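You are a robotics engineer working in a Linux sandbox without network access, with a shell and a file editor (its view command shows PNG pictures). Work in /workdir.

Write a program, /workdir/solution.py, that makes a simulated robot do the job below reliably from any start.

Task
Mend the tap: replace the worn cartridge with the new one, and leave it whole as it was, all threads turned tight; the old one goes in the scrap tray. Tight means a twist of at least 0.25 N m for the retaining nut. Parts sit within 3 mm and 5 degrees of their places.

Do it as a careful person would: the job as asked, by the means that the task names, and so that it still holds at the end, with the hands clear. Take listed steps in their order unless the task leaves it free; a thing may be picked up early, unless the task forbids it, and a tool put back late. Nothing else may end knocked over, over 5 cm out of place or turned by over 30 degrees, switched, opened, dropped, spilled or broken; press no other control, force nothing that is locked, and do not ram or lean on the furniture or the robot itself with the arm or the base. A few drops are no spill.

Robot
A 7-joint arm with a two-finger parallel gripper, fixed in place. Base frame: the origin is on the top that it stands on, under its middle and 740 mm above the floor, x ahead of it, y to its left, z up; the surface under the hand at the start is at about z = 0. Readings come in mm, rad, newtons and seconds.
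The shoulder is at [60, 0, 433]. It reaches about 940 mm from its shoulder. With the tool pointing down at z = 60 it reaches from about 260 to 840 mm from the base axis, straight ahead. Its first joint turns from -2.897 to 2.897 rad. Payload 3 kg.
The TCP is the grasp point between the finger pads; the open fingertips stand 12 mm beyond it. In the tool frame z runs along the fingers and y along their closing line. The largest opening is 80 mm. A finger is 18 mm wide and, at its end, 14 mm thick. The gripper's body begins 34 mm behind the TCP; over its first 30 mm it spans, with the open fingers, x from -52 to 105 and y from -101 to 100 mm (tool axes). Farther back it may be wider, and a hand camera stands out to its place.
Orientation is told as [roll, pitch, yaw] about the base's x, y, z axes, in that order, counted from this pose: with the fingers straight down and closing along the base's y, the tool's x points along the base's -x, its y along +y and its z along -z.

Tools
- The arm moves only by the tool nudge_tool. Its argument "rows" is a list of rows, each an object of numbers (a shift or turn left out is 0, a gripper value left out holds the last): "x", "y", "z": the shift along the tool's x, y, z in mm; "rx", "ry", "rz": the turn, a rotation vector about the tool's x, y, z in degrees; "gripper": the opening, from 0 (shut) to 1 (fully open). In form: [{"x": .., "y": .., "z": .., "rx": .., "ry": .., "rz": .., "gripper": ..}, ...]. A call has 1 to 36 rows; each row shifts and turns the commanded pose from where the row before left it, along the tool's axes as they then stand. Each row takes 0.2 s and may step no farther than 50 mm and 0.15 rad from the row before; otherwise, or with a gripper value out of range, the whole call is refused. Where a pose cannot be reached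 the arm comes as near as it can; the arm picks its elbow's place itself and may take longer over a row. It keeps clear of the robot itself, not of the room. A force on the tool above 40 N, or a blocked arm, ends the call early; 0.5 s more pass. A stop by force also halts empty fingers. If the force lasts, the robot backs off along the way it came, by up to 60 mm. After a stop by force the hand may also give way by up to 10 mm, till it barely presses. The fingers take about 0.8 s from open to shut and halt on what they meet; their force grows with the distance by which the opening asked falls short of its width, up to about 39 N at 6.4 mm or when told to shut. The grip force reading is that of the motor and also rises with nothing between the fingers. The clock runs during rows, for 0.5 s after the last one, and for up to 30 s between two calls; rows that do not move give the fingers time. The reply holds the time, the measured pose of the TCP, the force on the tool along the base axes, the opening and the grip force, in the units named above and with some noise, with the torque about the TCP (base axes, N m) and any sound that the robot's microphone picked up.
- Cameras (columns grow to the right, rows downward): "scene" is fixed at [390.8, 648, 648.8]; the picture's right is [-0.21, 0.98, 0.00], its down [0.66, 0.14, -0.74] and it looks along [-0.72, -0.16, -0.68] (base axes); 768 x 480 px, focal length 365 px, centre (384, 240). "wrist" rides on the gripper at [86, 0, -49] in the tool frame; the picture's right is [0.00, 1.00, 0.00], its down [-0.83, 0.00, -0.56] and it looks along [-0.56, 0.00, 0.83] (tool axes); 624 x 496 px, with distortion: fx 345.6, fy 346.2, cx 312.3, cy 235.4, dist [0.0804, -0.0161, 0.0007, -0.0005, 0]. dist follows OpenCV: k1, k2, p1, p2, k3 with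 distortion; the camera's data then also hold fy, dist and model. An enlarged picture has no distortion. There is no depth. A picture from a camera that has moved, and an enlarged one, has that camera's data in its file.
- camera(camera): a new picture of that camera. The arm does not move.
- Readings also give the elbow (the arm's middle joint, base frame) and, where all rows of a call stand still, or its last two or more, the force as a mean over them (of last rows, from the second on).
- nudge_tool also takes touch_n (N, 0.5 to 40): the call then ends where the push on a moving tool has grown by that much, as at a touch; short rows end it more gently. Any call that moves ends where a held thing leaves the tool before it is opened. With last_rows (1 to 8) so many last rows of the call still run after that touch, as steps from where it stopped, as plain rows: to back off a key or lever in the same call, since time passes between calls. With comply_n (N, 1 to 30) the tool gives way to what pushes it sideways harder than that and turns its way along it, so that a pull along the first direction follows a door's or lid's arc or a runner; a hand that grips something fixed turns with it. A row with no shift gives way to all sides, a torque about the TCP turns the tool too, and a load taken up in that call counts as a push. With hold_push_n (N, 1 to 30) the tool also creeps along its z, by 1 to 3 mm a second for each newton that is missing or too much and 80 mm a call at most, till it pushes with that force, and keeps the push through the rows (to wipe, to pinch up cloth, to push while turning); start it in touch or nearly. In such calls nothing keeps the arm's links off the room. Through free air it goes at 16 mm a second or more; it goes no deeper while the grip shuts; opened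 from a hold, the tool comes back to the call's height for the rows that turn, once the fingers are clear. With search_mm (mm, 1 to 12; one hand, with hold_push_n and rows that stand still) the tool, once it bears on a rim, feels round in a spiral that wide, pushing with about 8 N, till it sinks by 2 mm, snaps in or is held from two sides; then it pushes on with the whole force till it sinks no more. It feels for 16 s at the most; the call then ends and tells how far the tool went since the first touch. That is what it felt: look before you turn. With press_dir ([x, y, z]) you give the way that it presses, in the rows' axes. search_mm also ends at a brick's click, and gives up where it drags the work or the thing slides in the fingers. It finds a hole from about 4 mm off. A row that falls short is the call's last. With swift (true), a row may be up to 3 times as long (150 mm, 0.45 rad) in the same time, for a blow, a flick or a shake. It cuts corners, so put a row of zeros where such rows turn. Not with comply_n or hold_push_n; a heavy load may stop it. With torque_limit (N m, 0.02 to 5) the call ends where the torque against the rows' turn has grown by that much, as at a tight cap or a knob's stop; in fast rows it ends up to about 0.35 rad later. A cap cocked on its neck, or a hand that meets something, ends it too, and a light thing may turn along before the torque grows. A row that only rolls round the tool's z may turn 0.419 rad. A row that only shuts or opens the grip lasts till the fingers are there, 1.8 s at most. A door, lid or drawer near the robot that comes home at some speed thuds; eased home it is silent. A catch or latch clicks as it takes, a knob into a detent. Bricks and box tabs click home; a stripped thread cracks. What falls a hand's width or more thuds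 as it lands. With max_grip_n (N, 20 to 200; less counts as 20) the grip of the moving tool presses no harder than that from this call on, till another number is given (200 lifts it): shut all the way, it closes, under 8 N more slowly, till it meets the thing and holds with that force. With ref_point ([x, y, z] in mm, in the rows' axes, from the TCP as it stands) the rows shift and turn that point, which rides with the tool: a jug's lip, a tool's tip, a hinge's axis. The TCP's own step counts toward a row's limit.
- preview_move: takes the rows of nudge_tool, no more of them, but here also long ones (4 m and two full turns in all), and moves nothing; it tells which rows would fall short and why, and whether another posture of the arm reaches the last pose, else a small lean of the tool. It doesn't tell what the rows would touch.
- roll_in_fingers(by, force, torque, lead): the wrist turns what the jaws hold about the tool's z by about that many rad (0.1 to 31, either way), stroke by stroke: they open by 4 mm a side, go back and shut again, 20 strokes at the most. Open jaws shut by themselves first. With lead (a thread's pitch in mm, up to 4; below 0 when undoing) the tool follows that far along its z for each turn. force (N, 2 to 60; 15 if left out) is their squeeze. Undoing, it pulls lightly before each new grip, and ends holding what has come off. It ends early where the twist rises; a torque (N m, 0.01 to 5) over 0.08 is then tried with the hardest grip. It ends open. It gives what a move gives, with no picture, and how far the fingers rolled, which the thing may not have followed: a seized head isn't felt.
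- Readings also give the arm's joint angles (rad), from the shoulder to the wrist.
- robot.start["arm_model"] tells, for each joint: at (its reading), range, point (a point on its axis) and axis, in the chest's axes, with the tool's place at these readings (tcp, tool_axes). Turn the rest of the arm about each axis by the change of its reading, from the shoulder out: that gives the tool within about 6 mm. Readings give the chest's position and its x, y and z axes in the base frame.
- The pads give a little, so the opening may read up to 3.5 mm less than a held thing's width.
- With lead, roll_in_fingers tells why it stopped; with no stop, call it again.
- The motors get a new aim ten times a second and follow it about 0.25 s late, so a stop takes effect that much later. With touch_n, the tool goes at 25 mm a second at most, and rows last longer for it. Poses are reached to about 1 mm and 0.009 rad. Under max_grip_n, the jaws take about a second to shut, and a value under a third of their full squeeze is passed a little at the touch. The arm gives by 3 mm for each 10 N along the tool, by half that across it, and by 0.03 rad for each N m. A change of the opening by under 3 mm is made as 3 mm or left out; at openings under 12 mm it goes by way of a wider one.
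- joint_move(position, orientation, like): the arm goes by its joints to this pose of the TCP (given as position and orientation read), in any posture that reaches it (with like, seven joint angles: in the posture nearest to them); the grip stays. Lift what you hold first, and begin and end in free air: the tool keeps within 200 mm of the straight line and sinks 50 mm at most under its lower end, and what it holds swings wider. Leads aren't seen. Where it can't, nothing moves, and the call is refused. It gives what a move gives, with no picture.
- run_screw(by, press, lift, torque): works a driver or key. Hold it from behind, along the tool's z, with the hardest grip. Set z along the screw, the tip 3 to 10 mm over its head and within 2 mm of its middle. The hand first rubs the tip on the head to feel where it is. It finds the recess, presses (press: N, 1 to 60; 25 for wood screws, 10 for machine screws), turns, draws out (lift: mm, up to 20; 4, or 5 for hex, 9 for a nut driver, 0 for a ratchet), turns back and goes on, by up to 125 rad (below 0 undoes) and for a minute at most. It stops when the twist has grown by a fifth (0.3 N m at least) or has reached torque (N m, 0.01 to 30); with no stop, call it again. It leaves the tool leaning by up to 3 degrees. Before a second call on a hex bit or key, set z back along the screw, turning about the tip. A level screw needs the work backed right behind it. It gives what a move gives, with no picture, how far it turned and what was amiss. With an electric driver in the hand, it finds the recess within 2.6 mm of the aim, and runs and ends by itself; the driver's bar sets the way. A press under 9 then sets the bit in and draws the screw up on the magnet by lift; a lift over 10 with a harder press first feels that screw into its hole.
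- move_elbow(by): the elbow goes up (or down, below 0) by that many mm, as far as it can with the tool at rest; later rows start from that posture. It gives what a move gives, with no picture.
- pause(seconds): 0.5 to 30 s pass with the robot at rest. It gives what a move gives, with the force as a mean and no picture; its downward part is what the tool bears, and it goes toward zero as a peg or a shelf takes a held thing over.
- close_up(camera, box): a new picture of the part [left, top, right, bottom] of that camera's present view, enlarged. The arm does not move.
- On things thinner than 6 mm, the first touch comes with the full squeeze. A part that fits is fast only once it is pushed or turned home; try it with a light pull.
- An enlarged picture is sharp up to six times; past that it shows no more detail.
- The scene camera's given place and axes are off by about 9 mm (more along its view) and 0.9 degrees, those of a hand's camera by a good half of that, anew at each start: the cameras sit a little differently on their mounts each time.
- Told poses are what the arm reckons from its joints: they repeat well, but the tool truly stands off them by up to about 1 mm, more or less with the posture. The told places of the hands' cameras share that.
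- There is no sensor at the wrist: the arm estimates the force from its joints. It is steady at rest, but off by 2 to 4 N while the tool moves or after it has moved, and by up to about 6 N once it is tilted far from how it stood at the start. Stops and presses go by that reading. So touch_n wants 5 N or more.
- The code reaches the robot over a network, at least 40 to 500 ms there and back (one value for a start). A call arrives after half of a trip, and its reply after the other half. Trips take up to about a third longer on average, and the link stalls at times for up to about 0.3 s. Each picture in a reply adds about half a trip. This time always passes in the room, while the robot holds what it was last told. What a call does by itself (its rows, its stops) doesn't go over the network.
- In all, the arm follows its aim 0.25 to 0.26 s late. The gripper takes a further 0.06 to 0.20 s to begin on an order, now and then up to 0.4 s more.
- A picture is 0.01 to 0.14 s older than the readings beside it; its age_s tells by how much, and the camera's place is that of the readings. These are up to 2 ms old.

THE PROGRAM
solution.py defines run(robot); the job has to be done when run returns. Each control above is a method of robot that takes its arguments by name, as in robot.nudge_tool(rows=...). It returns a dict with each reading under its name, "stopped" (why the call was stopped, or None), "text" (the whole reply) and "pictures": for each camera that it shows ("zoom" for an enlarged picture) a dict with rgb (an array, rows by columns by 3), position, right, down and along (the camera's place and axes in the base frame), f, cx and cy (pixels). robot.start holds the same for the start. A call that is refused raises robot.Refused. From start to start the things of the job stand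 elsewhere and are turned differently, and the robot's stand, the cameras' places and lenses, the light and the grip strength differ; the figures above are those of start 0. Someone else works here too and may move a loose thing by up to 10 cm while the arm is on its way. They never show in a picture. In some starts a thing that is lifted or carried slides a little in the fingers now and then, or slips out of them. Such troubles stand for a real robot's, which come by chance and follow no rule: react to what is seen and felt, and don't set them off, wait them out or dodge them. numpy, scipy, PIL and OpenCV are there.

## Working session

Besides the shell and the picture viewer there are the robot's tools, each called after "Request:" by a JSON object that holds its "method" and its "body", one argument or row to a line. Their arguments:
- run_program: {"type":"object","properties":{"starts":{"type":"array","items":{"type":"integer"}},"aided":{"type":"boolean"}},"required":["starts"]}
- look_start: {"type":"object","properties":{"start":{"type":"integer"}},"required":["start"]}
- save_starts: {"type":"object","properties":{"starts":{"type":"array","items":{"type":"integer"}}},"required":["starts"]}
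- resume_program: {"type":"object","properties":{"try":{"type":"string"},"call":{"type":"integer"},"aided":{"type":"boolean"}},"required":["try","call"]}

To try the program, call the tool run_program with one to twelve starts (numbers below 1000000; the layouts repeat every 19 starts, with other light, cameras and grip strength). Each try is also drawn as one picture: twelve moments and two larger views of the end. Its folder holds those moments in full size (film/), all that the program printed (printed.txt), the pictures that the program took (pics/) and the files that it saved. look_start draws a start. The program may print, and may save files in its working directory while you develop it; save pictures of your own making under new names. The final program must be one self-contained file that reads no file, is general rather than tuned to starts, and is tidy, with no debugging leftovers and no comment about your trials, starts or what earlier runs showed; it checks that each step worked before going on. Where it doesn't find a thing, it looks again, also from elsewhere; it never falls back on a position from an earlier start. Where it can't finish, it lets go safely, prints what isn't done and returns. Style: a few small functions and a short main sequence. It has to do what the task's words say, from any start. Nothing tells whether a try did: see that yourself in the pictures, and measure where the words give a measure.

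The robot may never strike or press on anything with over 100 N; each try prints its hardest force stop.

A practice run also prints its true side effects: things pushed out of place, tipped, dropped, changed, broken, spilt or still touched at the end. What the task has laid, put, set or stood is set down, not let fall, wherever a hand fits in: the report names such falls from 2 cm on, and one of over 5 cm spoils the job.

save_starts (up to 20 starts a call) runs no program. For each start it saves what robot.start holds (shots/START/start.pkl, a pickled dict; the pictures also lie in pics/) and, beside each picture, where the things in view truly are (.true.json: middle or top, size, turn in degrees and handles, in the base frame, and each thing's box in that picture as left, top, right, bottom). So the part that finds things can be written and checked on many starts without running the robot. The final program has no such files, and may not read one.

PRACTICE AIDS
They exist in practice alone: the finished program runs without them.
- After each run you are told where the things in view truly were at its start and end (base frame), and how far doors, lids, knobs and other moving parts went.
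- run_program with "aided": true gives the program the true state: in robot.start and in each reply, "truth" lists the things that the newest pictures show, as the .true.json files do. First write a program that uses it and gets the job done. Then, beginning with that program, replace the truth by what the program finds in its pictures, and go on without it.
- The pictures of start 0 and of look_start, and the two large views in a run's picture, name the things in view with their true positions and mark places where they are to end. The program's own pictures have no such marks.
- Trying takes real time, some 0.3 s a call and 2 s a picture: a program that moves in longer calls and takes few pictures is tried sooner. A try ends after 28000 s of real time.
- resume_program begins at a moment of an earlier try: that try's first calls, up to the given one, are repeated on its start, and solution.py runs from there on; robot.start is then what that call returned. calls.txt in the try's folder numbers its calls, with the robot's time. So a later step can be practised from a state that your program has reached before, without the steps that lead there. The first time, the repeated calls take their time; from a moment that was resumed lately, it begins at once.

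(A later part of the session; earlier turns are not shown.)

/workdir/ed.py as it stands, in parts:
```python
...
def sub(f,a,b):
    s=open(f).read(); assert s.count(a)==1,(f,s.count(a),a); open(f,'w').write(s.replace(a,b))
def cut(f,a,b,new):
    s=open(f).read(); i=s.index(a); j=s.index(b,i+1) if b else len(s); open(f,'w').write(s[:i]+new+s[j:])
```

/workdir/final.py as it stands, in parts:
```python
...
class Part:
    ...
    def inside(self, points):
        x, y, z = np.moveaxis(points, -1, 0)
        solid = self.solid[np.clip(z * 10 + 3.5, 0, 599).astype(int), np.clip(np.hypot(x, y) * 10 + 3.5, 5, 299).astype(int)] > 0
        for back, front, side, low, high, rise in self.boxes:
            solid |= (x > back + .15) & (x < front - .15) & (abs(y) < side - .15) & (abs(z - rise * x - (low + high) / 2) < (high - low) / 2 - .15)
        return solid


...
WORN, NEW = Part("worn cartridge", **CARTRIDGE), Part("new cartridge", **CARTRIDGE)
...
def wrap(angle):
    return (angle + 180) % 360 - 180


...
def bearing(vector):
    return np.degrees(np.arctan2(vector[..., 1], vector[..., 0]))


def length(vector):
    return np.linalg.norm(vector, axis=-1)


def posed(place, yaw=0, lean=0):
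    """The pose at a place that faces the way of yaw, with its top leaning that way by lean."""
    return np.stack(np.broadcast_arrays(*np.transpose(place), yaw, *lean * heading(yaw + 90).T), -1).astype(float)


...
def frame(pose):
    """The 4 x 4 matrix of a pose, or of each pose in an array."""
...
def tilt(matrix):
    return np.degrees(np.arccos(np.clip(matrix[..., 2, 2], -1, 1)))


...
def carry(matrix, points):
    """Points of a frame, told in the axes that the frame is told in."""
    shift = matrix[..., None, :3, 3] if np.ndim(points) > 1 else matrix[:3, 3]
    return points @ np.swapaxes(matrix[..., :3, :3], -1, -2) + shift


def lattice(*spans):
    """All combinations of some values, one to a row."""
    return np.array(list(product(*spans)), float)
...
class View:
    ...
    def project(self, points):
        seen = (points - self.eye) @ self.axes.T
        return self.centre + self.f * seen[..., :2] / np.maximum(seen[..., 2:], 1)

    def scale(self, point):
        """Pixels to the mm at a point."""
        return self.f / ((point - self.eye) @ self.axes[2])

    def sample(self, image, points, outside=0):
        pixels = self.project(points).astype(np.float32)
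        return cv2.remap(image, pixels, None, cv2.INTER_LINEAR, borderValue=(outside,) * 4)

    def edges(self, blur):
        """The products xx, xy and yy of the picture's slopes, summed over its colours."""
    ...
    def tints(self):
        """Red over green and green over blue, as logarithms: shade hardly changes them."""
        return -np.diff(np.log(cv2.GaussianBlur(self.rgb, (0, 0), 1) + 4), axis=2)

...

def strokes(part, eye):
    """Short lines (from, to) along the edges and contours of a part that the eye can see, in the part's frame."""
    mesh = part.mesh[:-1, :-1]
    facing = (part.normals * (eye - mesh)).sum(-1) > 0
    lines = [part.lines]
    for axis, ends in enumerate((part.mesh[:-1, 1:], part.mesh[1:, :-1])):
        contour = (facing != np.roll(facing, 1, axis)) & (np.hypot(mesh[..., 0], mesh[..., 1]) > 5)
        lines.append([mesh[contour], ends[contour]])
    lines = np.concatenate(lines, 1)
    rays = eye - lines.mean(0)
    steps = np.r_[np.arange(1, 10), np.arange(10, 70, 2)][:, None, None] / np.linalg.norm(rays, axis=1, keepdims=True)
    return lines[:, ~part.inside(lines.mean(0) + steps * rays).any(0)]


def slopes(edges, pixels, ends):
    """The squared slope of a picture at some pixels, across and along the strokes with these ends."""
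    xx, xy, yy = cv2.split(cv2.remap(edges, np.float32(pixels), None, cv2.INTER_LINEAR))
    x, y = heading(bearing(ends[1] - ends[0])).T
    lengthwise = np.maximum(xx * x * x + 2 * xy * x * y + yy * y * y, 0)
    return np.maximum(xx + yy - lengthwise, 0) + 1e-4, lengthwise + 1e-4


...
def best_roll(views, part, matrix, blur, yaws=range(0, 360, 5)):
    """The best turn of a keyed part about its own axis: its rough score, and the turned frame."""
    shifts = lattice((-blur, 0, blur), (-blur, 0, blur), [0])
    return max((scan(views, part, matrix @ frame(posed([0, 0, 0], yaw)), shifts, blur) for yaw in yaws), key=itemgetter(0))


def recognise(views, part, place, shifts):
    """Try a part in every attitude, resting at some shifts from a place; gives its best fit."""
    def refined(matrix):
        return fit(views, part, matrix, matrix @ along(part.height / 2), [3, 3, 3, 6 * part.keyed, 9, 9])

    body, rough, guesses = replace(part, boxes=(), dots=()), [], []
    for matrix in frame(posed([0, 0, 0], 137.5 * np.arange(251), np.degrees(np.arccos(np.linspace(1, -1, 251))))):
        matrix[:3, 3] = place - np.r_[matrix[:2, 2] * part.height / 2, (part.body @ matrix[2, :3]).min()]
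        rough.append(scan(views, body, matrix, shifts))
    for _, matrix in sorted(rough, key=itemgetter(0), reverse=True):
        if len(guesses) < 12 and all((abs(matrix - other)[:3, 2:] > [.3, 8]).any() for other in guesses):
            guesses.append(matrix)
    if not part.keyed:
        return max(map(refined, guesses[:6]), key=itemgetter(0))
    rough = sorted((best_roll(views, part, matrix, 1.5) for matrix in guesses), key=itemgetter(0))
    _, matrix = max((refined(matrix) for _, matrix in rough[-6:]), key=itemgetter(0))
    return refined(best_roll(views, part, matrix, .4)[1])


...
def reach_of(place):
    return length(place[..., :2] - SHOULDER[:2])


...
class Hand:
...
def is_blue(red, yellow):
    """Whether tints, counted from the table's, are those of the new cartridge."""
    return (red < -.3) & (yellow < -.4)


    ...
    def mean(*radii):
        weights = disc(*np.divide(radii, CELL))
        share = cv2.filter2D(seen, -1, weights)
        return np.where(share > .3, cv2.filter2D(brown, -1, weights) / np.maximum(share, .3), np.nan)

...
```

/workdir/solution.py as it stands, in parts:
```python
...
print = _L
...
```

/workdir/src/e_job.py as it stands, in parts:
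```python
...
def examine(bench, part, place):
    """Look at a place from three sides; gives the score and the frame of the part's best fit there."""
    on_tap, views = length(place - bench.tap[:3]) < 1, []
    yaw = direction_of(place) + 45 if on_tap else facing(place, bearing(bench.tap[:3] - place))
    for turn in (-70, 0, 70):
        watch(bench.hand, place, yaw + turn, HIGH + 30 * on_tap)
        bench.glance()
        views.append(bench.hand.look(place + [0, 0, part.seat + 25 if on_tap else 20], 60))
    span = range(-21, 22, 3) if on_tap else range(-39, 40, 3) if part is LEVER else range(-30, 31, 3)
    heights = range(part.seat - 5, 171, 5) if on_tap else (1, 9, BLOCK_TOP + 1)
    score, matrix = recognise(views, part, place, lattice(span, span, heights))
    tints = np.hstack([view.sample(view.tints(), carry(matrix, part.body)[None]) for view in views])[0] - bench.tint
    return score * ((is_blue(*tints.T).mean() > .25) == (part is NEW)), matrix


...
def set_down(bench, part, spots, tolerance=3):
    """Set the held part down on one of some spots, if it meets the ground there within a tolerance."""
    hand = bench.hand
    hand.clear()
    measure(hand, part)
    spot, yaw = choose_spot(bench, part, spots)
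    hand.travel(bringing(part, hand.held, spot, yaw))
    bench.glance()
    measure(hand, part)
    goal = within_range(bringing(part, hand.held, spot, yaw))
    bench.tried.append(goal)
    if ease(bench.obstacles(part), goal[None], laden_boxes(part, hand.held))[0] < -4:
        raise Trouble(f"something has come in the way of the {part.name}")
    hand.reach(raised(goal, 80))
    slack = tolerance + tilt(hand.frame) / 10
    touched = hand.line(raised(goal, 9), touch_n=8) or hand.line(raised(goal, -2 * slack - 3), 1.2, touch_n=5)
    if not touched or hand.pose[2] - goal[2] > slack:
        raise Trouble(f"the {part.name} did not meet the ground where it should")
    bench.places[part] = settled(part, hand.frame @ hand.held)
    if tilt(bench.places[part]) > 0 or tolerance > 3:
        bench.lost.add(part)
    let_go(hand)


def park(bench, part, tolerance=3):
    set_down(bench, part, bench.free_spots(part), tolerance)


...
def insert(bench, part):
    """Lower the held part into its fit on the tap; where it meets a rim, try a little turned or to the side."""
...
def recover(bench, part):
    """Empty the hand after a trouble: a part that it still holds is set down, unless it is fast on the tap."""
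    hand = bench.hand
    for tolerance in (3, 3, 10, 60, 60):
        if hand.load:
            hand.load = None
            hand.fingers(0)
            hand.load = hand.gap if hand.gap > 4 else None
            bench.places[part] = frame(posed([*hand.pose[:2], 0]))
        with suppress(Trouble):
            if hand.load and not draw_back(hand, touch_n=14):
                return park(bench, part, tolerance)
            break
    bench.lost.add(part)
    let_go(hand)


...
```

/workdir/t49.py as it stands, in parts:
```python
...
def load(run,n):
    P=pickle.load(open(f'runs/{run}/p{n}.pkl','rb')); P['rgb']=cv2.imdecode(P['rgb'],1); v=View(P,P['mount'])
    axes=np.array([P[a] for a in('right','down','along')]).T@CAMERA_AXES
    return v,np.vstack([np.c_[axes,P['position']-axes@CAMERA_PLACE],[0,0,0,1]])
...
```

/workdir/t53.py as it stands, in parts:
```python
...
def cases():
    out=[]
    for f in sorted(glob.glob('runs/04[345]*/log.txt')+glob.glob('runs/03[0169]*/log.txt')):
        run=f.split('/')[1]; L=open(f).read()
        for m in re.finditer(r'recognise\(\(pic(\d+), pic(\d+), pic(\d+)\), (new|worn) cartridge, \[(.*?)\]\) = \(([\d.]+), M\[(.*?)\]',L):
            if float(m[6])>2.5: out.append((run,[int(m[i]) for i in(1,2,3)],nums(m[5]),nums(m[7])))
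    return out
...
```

View /workdir/tmp/a.png

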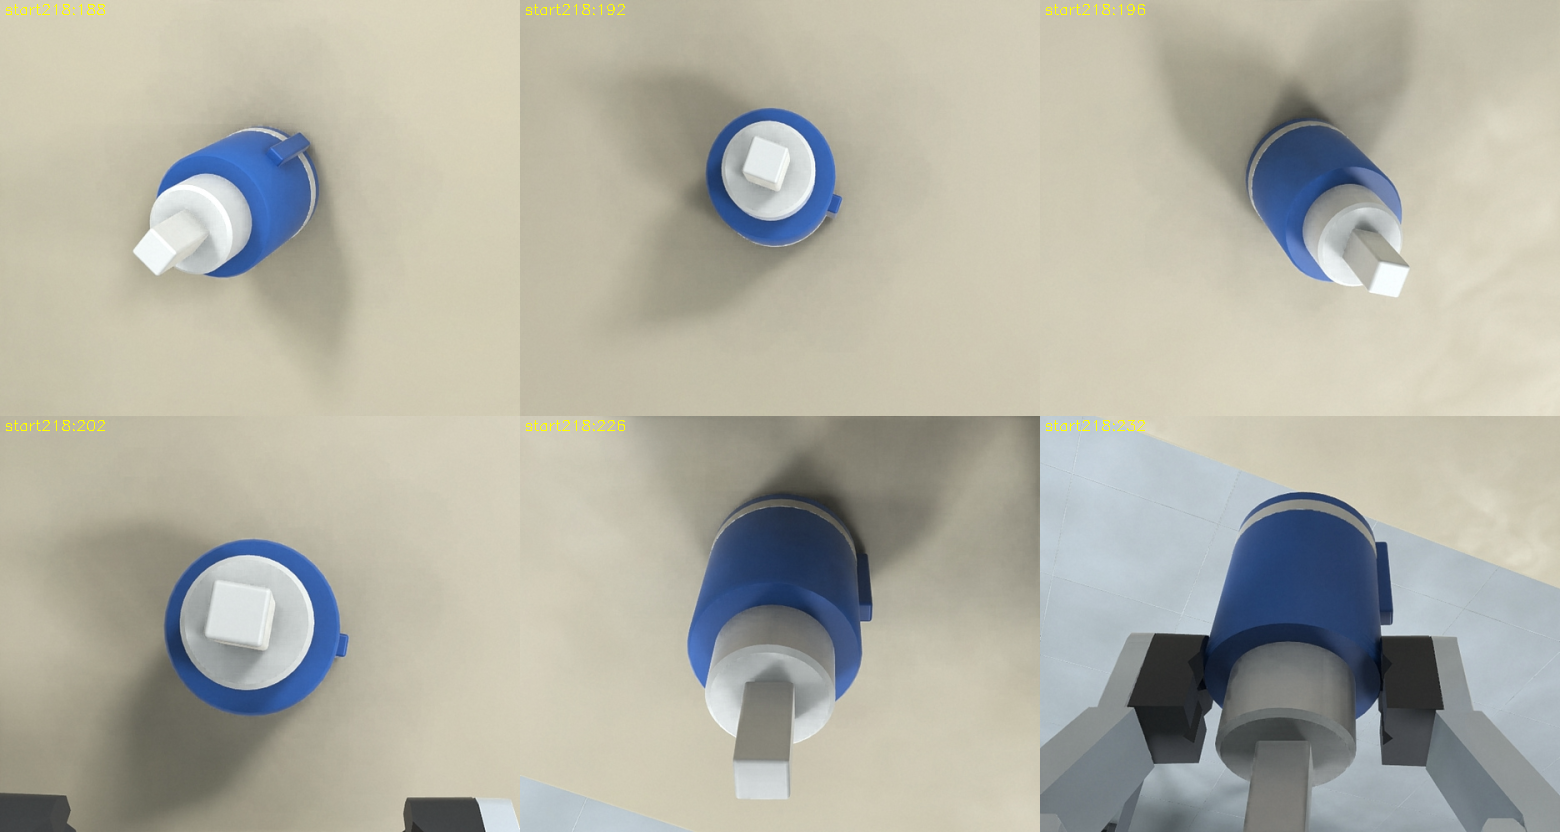

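```bash
cd /workdir && cat src/debug.py t49.py t53.py t50.py; cat ed.py; cat lg chk.py
```

```text
# ================================================================ development wrapper (not in the final file)
import pickle, time, traceback, builtins, inspect, os
np.set_printoptions(precision=2, suppress=True, linewidth=200)
_log = open("log.txt", "w")
_state = dict(n=0, t=0, depth=0, truth={})
def _L(*a):
    builtins.print("%6.1f" % _state["t"], " " * _state["depth"], *a, file=_log, flush=True)
    if a and isinstance(a[0], str) and a[0].startswith(("Trying", "Stopped", "INJECT")): builtins.print(int(_state["t"]), *a)
print = _L
def _short(v):
    if isinstance(v, Part): return v.name
    if isinstance(v, View): return "pic%d" % v.picture.get("n", -1)
    if isinstance(v, np.ndarray): return ("M" + str(pose_of(v, 0)) if v.shape == (4, 4) else str(v)) if v.size <= 16 else "arr"
    if isinstance(v, (tuple, list)): return "(" + ", ".join(_short(x) for x in v[:6]) + ")"
    if isinstance(v, float): return "%.2f" % v
    return str(v) if isinstance(v, (int, str, bool, type(None), np.bool_)) else "_"
class _Proxy:
    def __init__(s, robot): s.r, s.start, s.Refused = robot, robot.start, robot.Refused
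    def __getattr__(s, name):
        def call(**kw):
            r = getattr(s.r, name)(**kw); _state["n"] += 1; _state["t"] = r.get("time_s", _state["t"])
            if "position" in r: _state["last"] = r
            if _state["t"] - _state.get("t_do", 0) > 800: raise RuntimeError("step takes too long")
            if name == "close_up":
                P = r["pictures"]["zoom"]; P["n"] = _state["n"]; last = _state.get("last", s.start)
                rec = dict(P, rgb=cv2.imencode(".jpg", P["rgb"], [cv2.IMWRITE_JPEG_QUALITY, 97, cv2.IMWRITE_JPEG_SAMPLING_FACTOR, cv2.IMWRITE_JPEG_SAMPLING_FACTOR_444])[1], tcp=last["position"], ori=last["orientation"], gap=last["finger_gap"], truth=r.get("truth"),
                           mount=_state["hand"].mount, aim=_state["hand"].aim, stack=[f.function for f in inspect.stack()[1:6]], part=_state.get("part"))
                pickle.dump(rec, open("p%d.pkl" % _state["n"], "wb"))
                tr = [t for t in r.get("truth") or [] if "centre" in t and "leaflet" not in t["name"] and _state["truth"].get(t["name"]) != t]
                _state["truth"].update({t["name"]: t for t in tr})
                _L("#%d pic" % _state["n"], *["| %s %s y%d t%d z%s" % (t["name"].split()[-1], t["centre"], t["yaw"], t["tilt"], t["foot_top_z"][0]) for t in tr])
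            elif name == "preview_move": _L("#%d preview" % _state["n"], str(r.get("would fall short", "ok"))[:90])
            else:
                o = {k: v for k, v in kw.items() if k != "rows"}
                extra = {k[:25]: str(v)[:90] for k, v in r.items() if k not in ('mean force', 'text', 'time_s', 'position', 'orientation', 'ft_force', 'torque', 'finger_gap', 'gripper_force', 'joint angles', 'elbow', 'chest position', 'chest axes', 'pictures', 'truth', 'stopped', 'arm_model', "joints allow a turn about the tool's z of") and not k.startswith("stop")}
                j = r["joint angles"]; M = np.eye(4); M[:3, :3] = Rotation.from_euler("xyz", r["orientation"]).as_matrix(); M[:3, 3] = r["position"]
                _L("#%d %s%d" % (_state["n"], name[:6], len(kw.get("rows", []))), o or "", pose_of(M, np.degrees(j[0] + j[2] - j[6])).round(1), "F", r["ft_force"], "Tz", r["torque"][2], "gap", r["finger_gap"], "q3 %.1f e%d" % (j[2], (np.array(r["elbow"]) - SHOULDER)[:2] @ heading(direction_of(np.array(r["position"])) + 90)), (r["stopped"] or "")[:110], extra or "")
            return r
        return call
def _trace(owner, name):
    f = getattr(owner, name) if owner else globals()[name]
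    def g(*a, **k):
        for x in a:
            if isinstance(x, Part): _state["part"] = x.name
        quiet = name in ("fit", "find_dots", "recognise", "choose_grip", "choose_spot", "choose_drag", "glance", "measure", "settled")
        if name == "fit" and _state.get("rec"): return f(*a, **k)
        if name == "recognise": _state["rec"] = 1
        t0 = time.process_time()
        head = name + "(" + ", ".join(x for x in map(_short, a[:3] if name in ("fit", "recognise") else a) if x != "_") + ")"
        if not quiet: _L(">", head)
        _state["depth"] += 1
        try: r = f(*a, **k)
        finally:
            _state["depth"] -= 1
            if name == "recognise": _state["rec"] = 0
        if quiet or r is not None: _L("<", head if quiet else name, "=", _short(r), *([_short(_state["hand"].held)] if name == "measure" else [_short(a[0].tray)] if name == "glance" else []), *(["cpu %.0f" % (time.process_time() - t0)] if quiet and time.process_time() - t0 > 2 else []))
        return r
    setattr(owner, name, g) if owner else globals().__setitem__(name, g)
for _n, _f in list(globals().items()):
    if inspect.isfunction(_f) and not _n.startswith("_") and _n != "print" and (_n in ("fit", "find_dots", "recognise", "settled") or (_f.__code__.co_varnames[:1] in (("hand",), ("bench",)) and _n not in ("close_look", "look_round", "park", "refit", "scrap", "suspects", "over_tap", "mounting_yaw", "fits_for_tap", "height_over_seat", "in_tray", "grip_merit", "fit_in_hand", "best_within_reach"))): _trace(None, _n)
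for _n in ("glance",): _trace(Bench, _n)
INJECT = 0
_rng = np.random.default_rng()
_do, _follow = do, Hand.follow
def do(bench, step, part):
    _state["t_do"] = _state["t"]
    _state["bench"], _state["rho"] = bench, (_rng.uniform(3, 200) if _rng.random() < INJECT else None)
    return _do(bench, step, part)
def _follow2(s, path, **o):
    rho = _state.get("rho")
    if rho and s.load and not o and path[:, 2].min() > 170:
        fine = np.vstack([np.linspace(a, b, 8)[:-1] for a, b in zip(path, path[1:])] + [path[-1]])
        side = length(fine[:, :2] - _state["bench"].tap[:2]) > rho
        if (side != side[0]).any():
            k = int(np.argmax(side != side[0])); _state["rho"] = None
            way = np.vstack([path[:k // 7 + 1], fine[k], fine[min(k + 3, len(fine) - 1)]])
            rows = rows_along(kept_off(way)); rows[-1]["gripper"] = min((s.load + 16) / 80, 1)
            s.robot.nudge_tool(rows=rows[-36:] + [{"x": 0}])
            print("INJECT", _state.get("part"), carry(np.linalg.inv(frame(_state["bench"].tap)), fine[k, :3]).round())
            s.read(s.robot.nudge_tool(rows=[{"gripper": 0}])); s.aim = s.pose.copy()
            raise Trouble("a part slipped out of the fingers")
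    return _follow(s, path, **o)
Hand.follow = _follow2
_init = Hand.__init__
def _init2(s, robot): _state["hand"] = s; _init(s, robot)
Hand.__init__ = _init2
_run = run
def run(robot):
    try: _run(_Proxy(robot)); builtins.print("returned")
    except Exception as e:
        _L(traceback.format_exc()); builtins.print("FAILED", repr(e), _state.get("part"))
import sys,re,pickle
sys.path.insert(0,'.')
from final import *
def nums(s): return np.array([float(x) for x in re.findall(r'-?\d+\.?\d*(?:e-?\d+)?',s)])
def load(run,n):
    P=pickle.load(open(f'runs/{run}/p{n}.pkl','rb')); P['rgb']=cv2.imdecode(P['rgb'],1); v=View(P,P['mount'])
    axes=np.array([P[a] for a in('right','down','along')]).T@CAMERA_AXES
    return v,np.vstack([np.c_[axes,P['position']-axes@CAMERA_PLACE],[0,0,0,1]])
def draw(v,part,Ms,k=1.3):
    im=cv2.resize(np.clip(v.rgb,0,255).astype(np.uint8)[...,::-1],None,fx=k,fy=k,interpolation=cv2.INTER_CUBIC).copy()
    for M,c in zip(Ms,((0,255,0),(0,0,255))):
        for p in v.project(carry(M,strokes(part,carry(np.linalg.inv(M),v.eye)).mean(0))): cv2.circle(im,tuple(np.int32((p+.5)*k*16-8)),14,c,-1,16,4)
    return im
if __name__=='__main__':
    ims=[]
    for run,n,a,b in (('044_start205',392,[444,571.34,179.81,-69.19,.29,.03],[443.96,571.88,179.55,-71.24,1.41,-.73]),('044_start209',370,[131.46,526.31,181.43,45.17,-1.43,-.8],[130.71,525.61,179.26,45.92,2.59,.15]),('044_start215',385,[333.88,176.02,180.74,-45.23,-.98,-.97],[333.87,176.02,180.56,-45.3,-1.67,-1.44])):
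        v,H=load(run,n); ims.append(np.vstack([draw(v,LEVER,[],1),draw(v,LEVER,[frame(a),frame(b)],1)]))
    cv2.imwrite('tmp/a.png',np.hstack(ims))
from t50 import *
np.set_printoptions(precision=2,suppress=True,linewidth=200)
def cases():
    out=[]
    for f in sorted(glob.glob('runs/04[345]*/log.txt')+glob.glob('runs/03[0169]*/log.txt')):
        run=f.split('/')[1]; L=open(f).read()
        for m in re.finditer(r'recognise\(\(pic(\d+), pic(\d+), pic(\d+)\), (new|worn) cartridge, \[(.*?)\]\) = \(([\d.]+), M\[(.*?)\]',L):
            if float(m[6])>2.5: out.append((run,[int(m[i]) for i in(1,2,3)],nums(m[5]),nums(m[7])))
    return out
def job(c):
    run,ns,place,p=c; V=[load(run,n)[0] for n in ns]; M=frame(p)
    sc=[]
    for q in range(4):
        G=M@frame(posed([0,0,0],90*q)); sc.append(fit(V,NEW,G,G@along(27),[.5,.5,.5,2,.5,.5])[0])
    return '%s r%d t%d rib%4d %s margin %.2f'%(run[2:],reach_of(p),tilt(M),wrap(p[3]-direction_of(p)),np.array(sc),sc[0]-max(sc[1:]))
if __name__=='__main__':
    from multiprocessing import Pool
    with Pool(2) as P: R=P.map(job,cases(),1)
    R.sort(key=lambda s:float(s.split()[-1])); print(len(R)); print('\n'.join(R[:22]))
from t49 import *
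import glob
def seqs(name='lever',key='mixer lever'):
    out=[]
    for f in sorted(glob.glob('runs/04[34]*/log.txt')+glob.glob('runs/039*/log.txt')):
        run=f.split('/')[1]; L=open(f).read().splitlines(); cur=None
        for i,l in enumerate(L):
            if '< calibrate' in l: tap=nums(l.split('=')[1])
            if '> do(' in l or 'Trying' in l: cur=None
            if f'> grasp({name}' in l: cur=dict(run=run,tap=tap,pics=[],got=[],first=None); out.append(cur)
            m=re.search(r'fit\(\(pic(\d+)\), %s, M\[(.*?)\]'%name,l)
            if cur and m and int(m[1]) not in cur['pics']:
                cur['pics'].append(int(m[1]))
                if cur['first'] is None: cur['first']=nums(m[2])
            if cur and f'< measure({name}' in l: cur['got'].append(nums(l.split('M[')[1]))
    return [s for s in out if s['pics']]
if __name__=='__main__':
    S=seqs(); print(len(S))
    v,H=load(S[0]['run'],S[0]['pics'][0]); print([t for t in v.picture['truth'] if 'lever' in t['name']])
    for s in S:
        v,H=load(s['run'],s['pics'][0]); h0=pose_of(np.linalg.inv(H)@frame(s['first']),180); o='%s grasp %s'%(s['run'][2:],h0[[0,2,3]].round(1))
        for n,g in list(zip(s['pics'],s['got']))[:3:2]:
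            v,H=load(s['run'],n); t=[t for t in v.picture['truth'] if 'lever' in t['name']][0]
            def err(h):
                M=H@frame(h); c=carry(M,np.array([29.9,0,15.5])); d=(c-t['centre']); d[:2]=np.linalg.inv(H)[:2,:2]@d[:2]
                return '%5.1f%5.1f y%5.1f t%.0f/%.0f'%(d[0],d[1],wrap(bearing(M[:2,0])+90-t['yaw']),tilt(M),t['tilt'])
            o+=' | G'+err(h0)+' F'+err(g)
        print(o)
A,B,C,D,E,G=('/workdir/src/'+n for n in('a_head.py','b_vision.py','c_hand.py','d_bench.py','e_job.py','debug.py'))
def sub(f,a,b):
    s=open(f).read(); assert s.count(a)==1,(f,s.count(a),a); open(f,'w').write(s.replace(a,b))
def cut(f,a,b,new):
    s=open(f).read(); i=s.index(a); j=s.index(b,i+1) if b else len(s); open(f,'w').write(s[:i]+new+s[j:])
#!/bin/sh
# lg RUN FROM_T TO_T [width]
awk -v a=$2 -v b=$3 '$1+0>=a && $1+0<=b' runs/$1/log.txt | sed 's/stopped in row/STOP/; s/the force on the tool changed by as much as was asked.*/touch/; s/; the commanded pose.*//; s/  */ /g; s/retaining //g; s/limiter //g' | cut -c1-${4:-200}
import glob,re,sys,pickle
import numpy as np
for r in sys.argv[1:]:
  for d in sorted(glob.glob('runs/%s_*'%r)):
    first,last={},{}
    for n in sorted(int(f.split('/p')[-1][:-4]) for f in glob.glob(d+'/p*.pkl')):
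        for t in pickle.load(open(f'{d}/p{n}.pkl','rb')).get('truth') or []:
            if 'centre' in t: first.setdefault(t['name'],t); last[t['name']]=t
    tap=first['cover dome']; o=d[5:]+' '
    for k,z in (('new cartridge',92),('retaining nut',108),('limiter ring',136),('cover dome',104),('mixer lever',151)):
        t=last[k]; ref=first[k] if k=='mixer lever' else tap
        o+='| %s d%.0f z%+.0f y%+.0f t%.0f '%(k[-5:],np.hypot(*np.subtract(t['centre'],ref['centre'])[:2]),t['foot_top_z'][0]-z,(t['yaw']-tap['yaw']+180)%360-180,t['tilt'])
    L=open(d+'/log.txt').read()
    print(o,'| ins',[len(re.findall(r"touch_n': 7",s.split('> do(')[0])) for s in L.split('> insert(')[1:]])
```

```bash
cd /workdir && export OMP_NUM_THREADS=1 && cat build.sh && ./build.sh final >/dev/null; ls -la final.py solution.py; cat > t54.py <<'E'
from t53 import *
RIB=lattice((18.5,19.7),(-1.4,0,1.4),np.arange(2,23.5,1.))
BODY=replace(NEW,boxes=NEW.boxes[:1])
def shown(part,eye,pts):
    rays=eye-pts
    steps=np.r_[np.arange(1,10),np.arange(10,70,2)][:,None,None]/np.linalg.norm(rays,axis=1,keepdims=True)
    return ~part.inside(pts+steps*rays).any(0)
def colour(V,M,tint=(.06,.15)):
    out=[]
    for q in range(4):
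        G=M@frame(posed([0,0,0],90*q)); b=n=0
        for v in V:
            pts=RIB[shown(BODY,carry(np.linalg.inv(G),v.eye),RIB)]
            if len(pts):
                bl=is_blue(*(v.sample(v.tints(),carry(G,pts)[None])[0]-tint).T); b+=bl.sum(); n+=(~bl).sum()
        out.append((b,n))
    return np.array(out)
def edge(V,M,floor):
    out=[]
    for q in range(4):
        G=M@frame(posed([0,0,0],90*q)); s=[]
        for v in V:
            lines=strokes(NEW,carry(np.linalg.inv(G),v.eye)); m=lines.mean(0); lines=lines[:,(m[:,0]>17.45)&(abs(m[:,1])<2.3)&(m[:,2]<24)&(m[:,2]>1)&((m[:,0]>17.6)|(abs(lines[1,:,2]-lines[0,:,2])>1))]
            if lines.shape[1]:
                a,l=slopes(v.edges(.3*v.scale(G[:3,3])),v.project(carry(G,lines.mean(0)))[None],v.project(carry(G,lines)))
                s+=list(np.log((a[0]+floor)/(l[0]+floor)))
        out.append(np.sum(s))
    return np.array(out)
def job(c):
    run,ns,place,p=c; V=[load(run,n)[0] for n in ns]; M=frame(p)
    tr=[t for v in V for t in v.picture['truth'] or [] if t['name']=='new cartridge']
    new=tr and length(np.array(tr[0]['centre'])-carry(M,np.array([0,0,37])))<8
    C=colour(V,M); ev=C[:,0]*.1-C[:,1]; e=edge(V,M,1e-3)
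    return (ev[0]-ev[1:].max(),'%s %s new%d r%d t%d dy%s col %s edge %s'%(run[2:],ns[0],bool(new),reach_of(p),tilt(M),int(wrap(tr[0]['yaw']-90-p[3])) if new else '-',' '.join('%d/%d'%tuple(c) for c in C),e.round()),e[0]-e[1:].max(),bool(new))
if __name__=='__main__':
    from multiprocessing import Pool
    with Pool(2) as P: R=P.map(job,cases(),1)
    N=[r for r in R if r[3]]
    N.sort(); print(len(R),len(N)); print('\n'.join('%.0f %s'%r[:2] for r in N[:14])); print()
    R.sort(key=lambda r:r[2]); print('\n'.join('%.0f %s'%(r[2],r[1]) for r in R[:14]))
E
time python3 t54.py
```

```text
#!/bin/sh
cat src/[a-e]_*.py > final.py
if [ "$1" = final ]; then cp final.py solution.py; else cat final.py src/debug.py > solution.py; fi
python3 -m py_compile solution.py && wc -l final.py
-rw-r--r-- 1 agent agent 65238 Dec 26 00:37 final.py
-rw-r--r-- 1 agent agent 65238 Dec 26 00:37 solution.py
87 77
-229 3_start117 340 new1 r522 t0 dy0 col 152/244 0/132 0/0 56/208 edge [174.  19.  34.   8.]
-194 1_start79 190 new1 r315 t0 dy1 col 105/291 58/206 0/132 54/92 edge [224. -11.  67.  -6.]
-192 0_start41 193 new1 r314 t0 dy1 col 101/295 58/206 0/132 58/99 edge [202. -16.  62. -12.]
-167 4_start208 183 new1 r314 t0 dy0 col 115/259 55/209 0/242 56/86 edge [186.  10.  45. -34.]
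-165 6_start13 670 new1 r507 t89 dy77 col 90/174 0/0 3/393 250/146 edge [135.   0.  22. -26.]
-156 1_start75 198 new1 r316 t0 dy0 col 125/271 58/206 0/132 53/108 edge [213. -17.  50. -17.]
-143 6_start13 649 new1 r513 t89 dy78 col 110/154 0/0 32/364 252/144 edge [145.   0.  30. -28.]
-136 6_start13 740 new1 r488 t0 dy0 col 79/317 3/173 0/264 61/203 edge [309. -26.  55. -18.]
-135 3_start117 239 new1 r313 t0 dy0 col 151/223 52/212 0/242 59/79 edge [206.   2.  32. -28.]
-114 5_start222 190 new1 r802 t0 dy0 col 107/137 0/396 26/149 0/12 edge [ 73. 104. -12. -10.]
-112 6_start13 556 new1 r802 t0 dy0 col 68/136 0/396 40/180 0/17 edge [66. 17. -5. 27.]
-100 0_start56 191 new1 r315 t0 dy0 col 175/221 63/201 0/154 59/109 edge [194. -19.  38. -19.]
-100 5_start205 192 new1 r361 t0 dy0 col 69/195 14/382 0/132 0/88 edge [150.  27.  59.  -0.]
-99 0_start72 195 new1 r361 t0 dy0 col 50/214 0/396 0/132 0/110 edge [140.  80.  22.  -1.]

-204 3_start119 179 new0 r422 t70 dy- col 0/0 0/352 0/396 0/352 edge [  0. 188. 204.  43.]
-152 5_start218 188 new1 r813 t0 dy-89 col 1/95 1/145 60/336 237/27 edge [ -0.  22.  48. 152.]
-45 4_start205 175 new0 r638 t74 dy- col 0/0 0/352 0/396 0/264 edge [ 0. 43. 29. 45.]
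-31 5_start222 190 new1 r802 t0 dy0 col 107/137 0/396 26/149 0/12 edge [ 73. 104. -12. -10.]
8 1_start88 239 new1 r653 t0 dy1 col 170/72 69/195 60/336 58/162 edge [107. -12. 100. -29.]
23 0_start73 218 new1 r758 t0 dy-1 col 70/75 0/264 39/225 0/154 edge [73. 47. 50. 13.]
23 6_start13 505 new0 r421 t0 dy- col 0/264 0/396 0/220 0/242 edge [120.  97. -25.  62.]
26 6_start13 437 new0 r421 t0 dy- col 0/264 0/396 0/220 0/264 edge [114.  88. -24.  62.]
31 3_start203 182 new1 r800 t0 dy0 col 106/88 0/396 46/176 0/21 edge [65. 35. -6. 18.]
31 5_start223 191 new1 r516 t0 dy0 col 132/132 63/201 57/339 60/182 edge [162.  -9. 130. -44.]
32 6_start13 454 new0 r421 t0 dy- col 0/264 0/396 0/220 0/242 edge [119.  88. -23.  59.]
34 6_start13 488 new0 r421 t0 dy- col 0/264 0/396 0/220 0/251 edge [125.  91. -22.  64.]
34 0_start64 201 new1 r307 t0 dy0 col 42/90 0/132 14/250 0/264 edge [63. 13. 28.  3.]
36 6_start13 522 new0 r421 t0 dy- col 0/264 0/396 0/220 0/264 edge [123.  87. -23.  58.]
real	0m6.057s
user	0m9.480s
sys	0m2.108s
```

```bash
cd /workdir && export OMP_NUM_THREADS=1 && cat > t55.py <<'E'
from t54 import *
def yel(V,M):
    out=[]
    for q in range(4):
        G=M@frame(posed([0,0,0],90*q)); s=[]
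        for v in V:
            pts=RIB[shown(BODY,carry(np.linalg.inv(G),v.eye),RIB)]
            if len(pts): s+=list(v.sample(v.tints(),carry(G,pts)[None])[0].sum(1))
        out.append(np.array(s))
    return out
def job(c):
    run,ns,place,p=c; V=[load(run,n)[0] for n in ns]; M=frame(p)
    if run=='045_start218' and ns[0]==188: M=M@frame(posed([0,0,0],-90))
    tr=[t for v in V for t in v.picture['truth'] or [] if t['name']=='new cartridge']
    new=tr and length(np.array(tr[0]['centre'])-carry(M,np.array([0,0,37])))<8
    return (run,ns,bool(new),reach_of(p),tilt(M),yel(V,M),[edge(V,M,f) for f in (1e-3,3e-3,1e-2,3e-2)])
if __name__=='__main__':
    from multiprocessing import Pool
    with Pool(2) as P: R=[r for r in P.map(job,cases(),1) if r[2]]
    pickle.dump(R,open('tmp/rib.pkl','wb'))
    for k in range(4):
        m=sorted((round((r[6][k][0]-r[6][k][1:].max())/r[6][k][0],2),r[0][2:]) for r in R); print(k,m[:6])
    print(np.percentile(np.concatenate([r[5][0] for r in R]),[1,10,30,50,70,90,99]))
    for th in (-.4,-.2,-.1,0):
      for w in (.1,.2,.3):
        m=[]
        for r in R:
            ev=np.array([(s<th).sum()*w-(s>=th).sum() for s in r[5]]); m.append((round(ev[0]-ev[1:].max()),r[0][2:]))
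        print(th,w,sorted(m)[:5])
E
python3 t55.py
```

```text
0 [(np.float64(-0.43), '5_start222'), (np.float64(0.07), '1_start88'), (np.float64(0.19), '5_start223'), (np.float64(0.31), '0_start73'), (np.float64(0.33), '6_start13'), (np.float64(0.36), '0_start68')]
1 [(np.float64(-0.49), '5_start222'), (np.float64(0.13), '1_start88'), (np.float64(0.28), '5_start223'), (np.float64(0.31), '0_start73'), (np.float64(0.37), '0_start68'), (np.float64(0.4), '6_start13')]
2 [(np.float64(-0.6), '5_start222'), (np.float64(0.16), '0_start73'), (np.float64(0.21), '1_start88'), (np.float64(0.32), '0_start54'), (np.float64(0.32), '6_start13'), (np.float64(0.33), '6_start6')]
3 [(np.float64(-0.7), '5_start222'), (np.float64(-0.05), '0_start73'), (np.float64(0.08), '6_start13'), (np.float64(0.18), '0_start54'), (np.float64(0.19), '6_start6'), (np.float64(0.29), '1_start88')]
[-1.19 -0.92 -0.68 -0.54 -0.44 -0.27 -0.05]
-0.4 0.1 [(-165, '3_start117'), (-69, '0_start72'), (-64, '6_start13'), (-61, '1_start79'), (-59, '1_start72')]
-0.4 0.2 [(-144, '3_start117'), (-62, '0_start72'), (-51, '1_start72'), (-50, '6_start13'), (-44, '1_start79')]
-0.4 0.3 [(-123, '3_start117'), (-54, '0_start72'), (-42, '1_start72'), (-35, '6_start13'), (-26, '1_start79')]
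-0.2 0.1 [(-21, '1_start79'), (11, '6_start13'), (16, '0_start41'), (20, '6_start13'), (21, '6_start13')]
-0.2 0.2 [(0, '1_start79'), (26, '6_start13'), (39, '0_start41'), (46, '4_start208'), (46, '4_start216')]
-0.2 0.3 [(15, '6_start13'), (20, '1_start79'), (46, '6_start13'), (48, '6_start13'), (49, '4_start216')]
-0.1 0.1 [(12, '6_start13'), (24, '6_start13'), (24, '6_start13'), (24, '6_start13'), (26, '6_start6')]
-0.1 0.2 [(28, '6_start13'), (45, '6_start13'), (46, '4_start216'), (47, '6_start13'), (50, '6_start13')]
-0.1 0.3 [(14, '6_start13'), (40, '6_start13'), (40, '6_start13'), (44, '6_start6'), (46, '6_start6')]
0 0.1 [(16, '6_start13'), (25, '6_start13'), (25, '6_start13'), (25, '6_start13'), (26, '6_start6')]
0 0.2 [(24, '6_start13'), (38, '6_start6'), (38, '6_start6'), (40, '6_start13'), (41, '6_start13')]
0 0.3 [(6, '6_start13'), (31, '6_start6'), (31, '6_start6'), (32, '6_start13'), (33, '6_start13')]
```

```bash
cd /workdir && export OMP_NUM_THREADS=1 && cp -r src tmp/src_v6 && cat > tmp/e4.py <<'E'
import sys; sys.path.insert(0,'/workdir')
from ed import *
sub(B,'''def strokes(part, eye):''','''def unhidden(part, eye, points):
    """Which of some points the part does not hide from the eye, all in the part's frame."""
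    rays = (eye - points) / length(eye - points)[:, None]
    return ~part.inside(points + np.r_[1:10, 10:70:2][:, None, None] * rays).any(0)


def strokes(part, eye):''')
sub(B,'''    rays = eye - lines.mean(0)
    steps = np.r_[np.arange(1, 10), np.arange(10, 70, 2)][:, None, None] / np.linalg.norm(rays, axis=1, keepdims=True)
    return lines[:, ~part.inside(lines.mean(0) + steps * rays).any(0)]
''','''    return lines[:, unhidden(part, eye, lines.mean(0))]
''')
sub(B,'''def recognise(views, part, place, shifts):''','''def best_quarter(views, matrix):
    """The new cartridge's frame, turned to where its rib shows blue: its stem looks alike from four sides."""
    body, rib = replace(NEW, boxes=()), lattice((18.5, 19.7), (-1.4, 0, 1.4), range(2, 24))

    def evidence(view, turned):
        blue = view.sample(view.tints(), carry(turned, rib)[None])[0].sum(1) < -.1
        return (blue - .83) @ unhidden(body, carry(np.linalg.inv(turned), view.eye), rib)

    return max(matrix @ frame(posed([0, 0, 0], range(0, 360, 90))), key=lambda turned: sum(evidence(view, turned) for view in views))


def recognise(views, part, place, shifts):''')
sub(B,'''    return refined(best_roll(views, part, matrix, .4)[1])''','''    _, matrix = best_roll(views, part, matrix, .4)
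    return refined(best_quarter(views, matrix) if part is NEW else matrix)''')
sub(E,'''                return park(bench, part, tolerance)
''','''                park(bench, part, tolerance)
''')
sub(E,'''    if tilt(bench.places[part]) > 0 or tolerance > 3:''','''    if tilt(bench.places[part]) > 0:''')
sub(E,'''    """Empty the hand after a trouble: a part that it still holds is set down, unless it is fast on the tap."""''',
'''    """Empty the hand after a trouble: a part that it still holds is set down, unless it is fast on the tap.

    Either way the part has to be looked at afresh.
    """''')
E
python3 tmp/e4.py && ./build.sh && cat > t56.py <<'E'
from t53 import *
import time
def job(c):
    run,ns,place,p=c; V=[load(run,n)[0] for n in ns]; M=frame(p)
    tr=[t for v in V for t in v.picture['truth'] or [] if t['name']=='new cartridge']
    if not(tr and length(np.array(tr[0]['centre'])-carry(M,np.array([0,0,37])))<8): return None
    rng=np.random.default_rng(1); out=[]
    for k in range(8):
        G=M@frame(np.r_[rng.normal(0,.4,3),90*k+rng.normal(0,2.),rng.normal(0,.7,2)])
        out.append(int(round(wrap(bearing((np.linalg.inv(M)@best_quarter(V,G))[:2,0]))/90)))
    return run,ns[0],out
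if __name__=='__main__':
    from multiprocessing import Pool
    with Pool(2) as P: R=[r for r in P.map(job,cases(),1) if r]
    print(len(R),[r for r in R if any(r[2])])
E
time python3 t56.py
```

```text
1361 final.pymultiprocessing.pool.RemoteTraceback: 
"""
Traceback (most recent call last):
  File "/workdir/t56.py", line 10, in job
    out.append(int(round(wrap(bearing((np.linalg.inv(M)@best_quarter(V,G))[:2,0]))/90)))
                                                        ~~~~~~~~~~~~^^^^^
  File "/workdir/final.py", line 339, in best_quarter
    return max(matrix @ frame(posed([0, 0, 0], range(0, 360, 90))), key=lambda turned: sum(evidence(view, turned) for view in views))
                              ~~~~~^^^^^^^^^^^^^^^^^^^^^^^^^^^^^^
  File "/workdir/final.py", line 103, in posed
    return np.stack(np.broadcast_arrays(*np.transpose(place), yaw, *lean * heading(yaw + 90).T), -1).astype(float)
                                                                                   ~~~~^~~~
TypeError: unsupported operand type(s) for +: 'range' and 'int'
"""

The above exception was the direct cause of the following exception:

Traceback (most recent call last):
  File "/workdir/t56.py", line 14, in <module>
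    with Pool(2) as P: R=[r for r in P.map(job,cases(),1) if r]
                                     ~~~~~^^^^^^^^^^^^^^^
TypeError: unsupported operand type(s) for +: 'range' and 'int'

real	0m0.644s
user	0m0.779s
sys	0m0.185s
```

```bash
cd /workdir && export OMP_NUM_THREADS=1 && python3 - <<'E'
from ed import *
sub(B,'''    return max(matrix @ frame(posed([0, 0, 0], range(0, 360, 90))), key=lambda turned: sum(evidence(view, turned) for view in views))''',
'''    quarters = matrix @ frame(posed([0, 0, 0], 90 * np.arange(4)))
    return max(quarters, key=lambda turned: sum(evidence(view, turned) for view in views))''')
E
./build.sh && time python3 t56.py
```

```text
1362 final.py
77 [('030_start41', 193, [0, 0, 0, 0, 0, -2, 0, 0]), ('030_start58', 182, [0, 0, 0, 0, 0, -1, 0, 0]), ('031_start75', 198, [0, 0, 0, 0, 0, -2, 0, 0]), ('031_start79', 190, [0, 0, 0, 0, 0, -2, 0, 0]), ('031_start93', 225, [0, 0, 0, 0, 0, -2, 0, 0]), ('036_start13', 629, [0, 0, 0, 0, 0, 1, 0, 0]), ('036_start13', 649, [0, 0, 0, 0, 0, -1, 0, 0]), ('036_start13', 670, [0, 0, 0, 0, 0, 1, 0, 0]), ('036_start13', 707, [0, 0, 0, 0, 0, -1, 0, 0]), ('036_start13', 740, [0, 0, 0, 0, 0, 1, 0, 0]), ('036_start6', 365, [0, 0, 0, 0, 0, 1, 0, 0]), ('036_start6', 404, [0, 0, 0, 0, 0, 1, 0, 0]), ('043_start117', 239, [0, 0, 0, 0, 0, -1, 0, 0]), ('043_start117', 262, [0, 0, 0, 0, 0, -1, 0, 0]), ('043_start117', 340, [0, 0, 0, 0, 0, -2, 0, 0]), ('043_start201', 191, [0, 0, 0, 0, 0, -2, 0, 0]), ('044_start207', 194, [0, 0, 0, 0, 0, -2, 0, 0]), ('044_start208', 183, [0, 0, 0, 0, 0, -1, 0, 0]), ('044_start216', 192, [0, 0, 0, 0, 1, -2, 0, 0]), ('045_start218', 188, [-1, -1, -1, -1, 0, -1, -1, -1]), ('045_start222', 190, [0, 0, 0, 0, 0, -1, 0, 0])]
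real	0m20.188s
user	0m30.715s
sys	0m8.863s
```

```bash
cd /workdir && export OMP_NUM_THREADS=1 && cat > t57.py <<'E'
from t53 import *
BODY=replace(NEW,boxes=())
VAR=[lattice((18.5,19.7),(-1.4,0,1.4),range(2,24)),lattice([18.8],[0],np.arange(2,23,.5)),lattice([19.2],[0],np.arange(2,23,.5)),lattice((18.5,19.3),(-.7,.7),range(2,24))]
WS=(.6,.7,.8,.87); TH=(-.1,0)
def job(c):
    run,ns,place,p=c; V=[load(run,n)[0] for n in ns]; M=frame(p)
    tr=[t for v in V for t in v.picture['truth'] or [] if t['name']=='new cartridge']
    if not(tr and length(np.array(tr[0]['centre'])-carry(M,np.array([0,0,37])))<8): return None
    if run=='045_start218' and ns[0]==188: M=M@frame(posed([0,0,0],-90))
    T=[v.tints().sum(2) for v in V]
    rng=np.random.default_rng(ns[0]); out=np.zeros((2,len(VAR),len(TH),len(WS)))
    for k in range(24):
        G=M@frame(np.r_[rng.normal(0,.4,3),rng.normal(0,2.),rng.normal(0,.7,2)]) if k else M
        for i,rib in enumerate(VAR):
            S=[]
            for Q in G@frame(posed([0,0,0],90*np.arange(4))):
                S.append(np.concatenate([v.sample(t,carry(Q,rib)[None])[0][unhidden(BODY,carry(np.linalg.inv(Q),v.eye),rib)] for v,t in zip(V,T)]))
            for j,th in enumerate(TH):
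                for l,w in enumerate(WS):
                    ev=np.array([((s<th)-w).sum() for s in S])/len(rib)
                    out[0,i,j,l]+=ev.argmax()!=0
                    if not k: out[1,i,j,l]=ev[0]-ev[1:].max()
    return out
if __name__=='__main__':
    from multiprocessing import Pool
    with Pool(2) as P: R=np.array([r for r in P.map(job,cases(),1) if r is not None])
    print(R[:,0].sum(0).reshape(4,-1)); print(R[:,1].min(0).reshape(4,-1)); print(len(R)*24)
E
time python3 t57.py
```

```text
[[73. 67. 53. 73. 70. 53. 38. 40.]
 [53. 38. 13. 11. 70. 57. 17. 13.]
 [47. 46. 23. 27. 47. 35.  8.  7.]
 [56. 45. 20. 22. 68. 46.  9.  9.]]
[[-0.23 -0.05  0.14  0.13 -0.27 -0.09  0.09  0.15]
 [-0.28 -0.08  0.12  0.13 -0.32 -0.12  0.05  0.05]
 [-0.25 -0.05  0.15  0.13 -0.32 -0.12  0.07  0.07]
 [-0.26 -0.06  0.14  0.13 -0.32 -0.12  0.08  0.1 ]]
1848
real	0m6.194s
user	0m11.447s
sys	0m0.479s
```

```bash
cd /workdir && export OMP_NUM_THREADS=1 && python3 - <<'E'
from ed import *
cut(B,'def best_quarter','def recognise','')
sub(B,'''    _, matrix = best_roll(views, part, matrix, .4)
    return refined(best_quarter(views, matrix) if part is NEW else matrix)''','''    return refined(best_roll(views, part, matrix, .4)[1])


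def best_quarter(views, matrix, table_tint):
    """The new cartridge's frame, turned to where its rib shows blue: its stem looks alike from four sides."""
    body, rib = replace(NEW, boxes=()), lattice([19], [0], np.arange(2, 23, .5))

    def evidence(view, turned):
        blue = (view.sample(view.tints(), carry(turned, rib)[None])[0] - table_tint).sum(1) < -.25
        return (blue - .85) @ unhidden(body, carry(np.linalg.inv(turned), view.eye), rib)

    quarters = matrix @ frame(posed([0, 0, 0], 90 * np.arange(4)))
    return max(quarters, key=lambda turned: sum(evidence(view, turned) for view in views))''')
sub(E,'''    return score * ((is_blue(*tints.T).mean() > .25) == (part is NEW)), matrix
''','''    score *= (is_blue(*tints.T).mean() > .25) == (part is NEW)
    return score, best_quarter(views, matrix, bench.tint) if part is NEW else matrix
''')
E
./build.sh; sed -i 's/best_quarter(V,G)/best_quarter(V,G,np.median([v.tints() for v in V][0],(0,1)))/; s/rng=np.random.default_rng(1)/rng=np.random.default_rng(ns[0])/; s/G=M@frame(np.r_\[rng.normal(0,.4,3),90\*k+rng.normal(0,2.),rng.normal(0,.7,2)\])/G=M@frame(np.r_[rng.normal(0,.3,3),90*k+rng.normal(0,1.5),rng.normal(0,.5,2)])/' t56.py; python3 t56.py; python3 - <<'E'
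import sys; sys.path.insert(0,'/workdir')
from t53 import *
r=[]
for run,ns,place,p in cases():
    v=load(run,ns[0])[0]; t=v.tints().sum(2); r.append(np.median(t))
print(np.percentile(r,[0,5,50,95,100]))
E
```

```text
1362 final.py
77 [('045_start218', 188, [-1, -1, -1, -1, -1, -1, -1, -1])]
[0.09 0.15 0.27 0.37 0.97]
```

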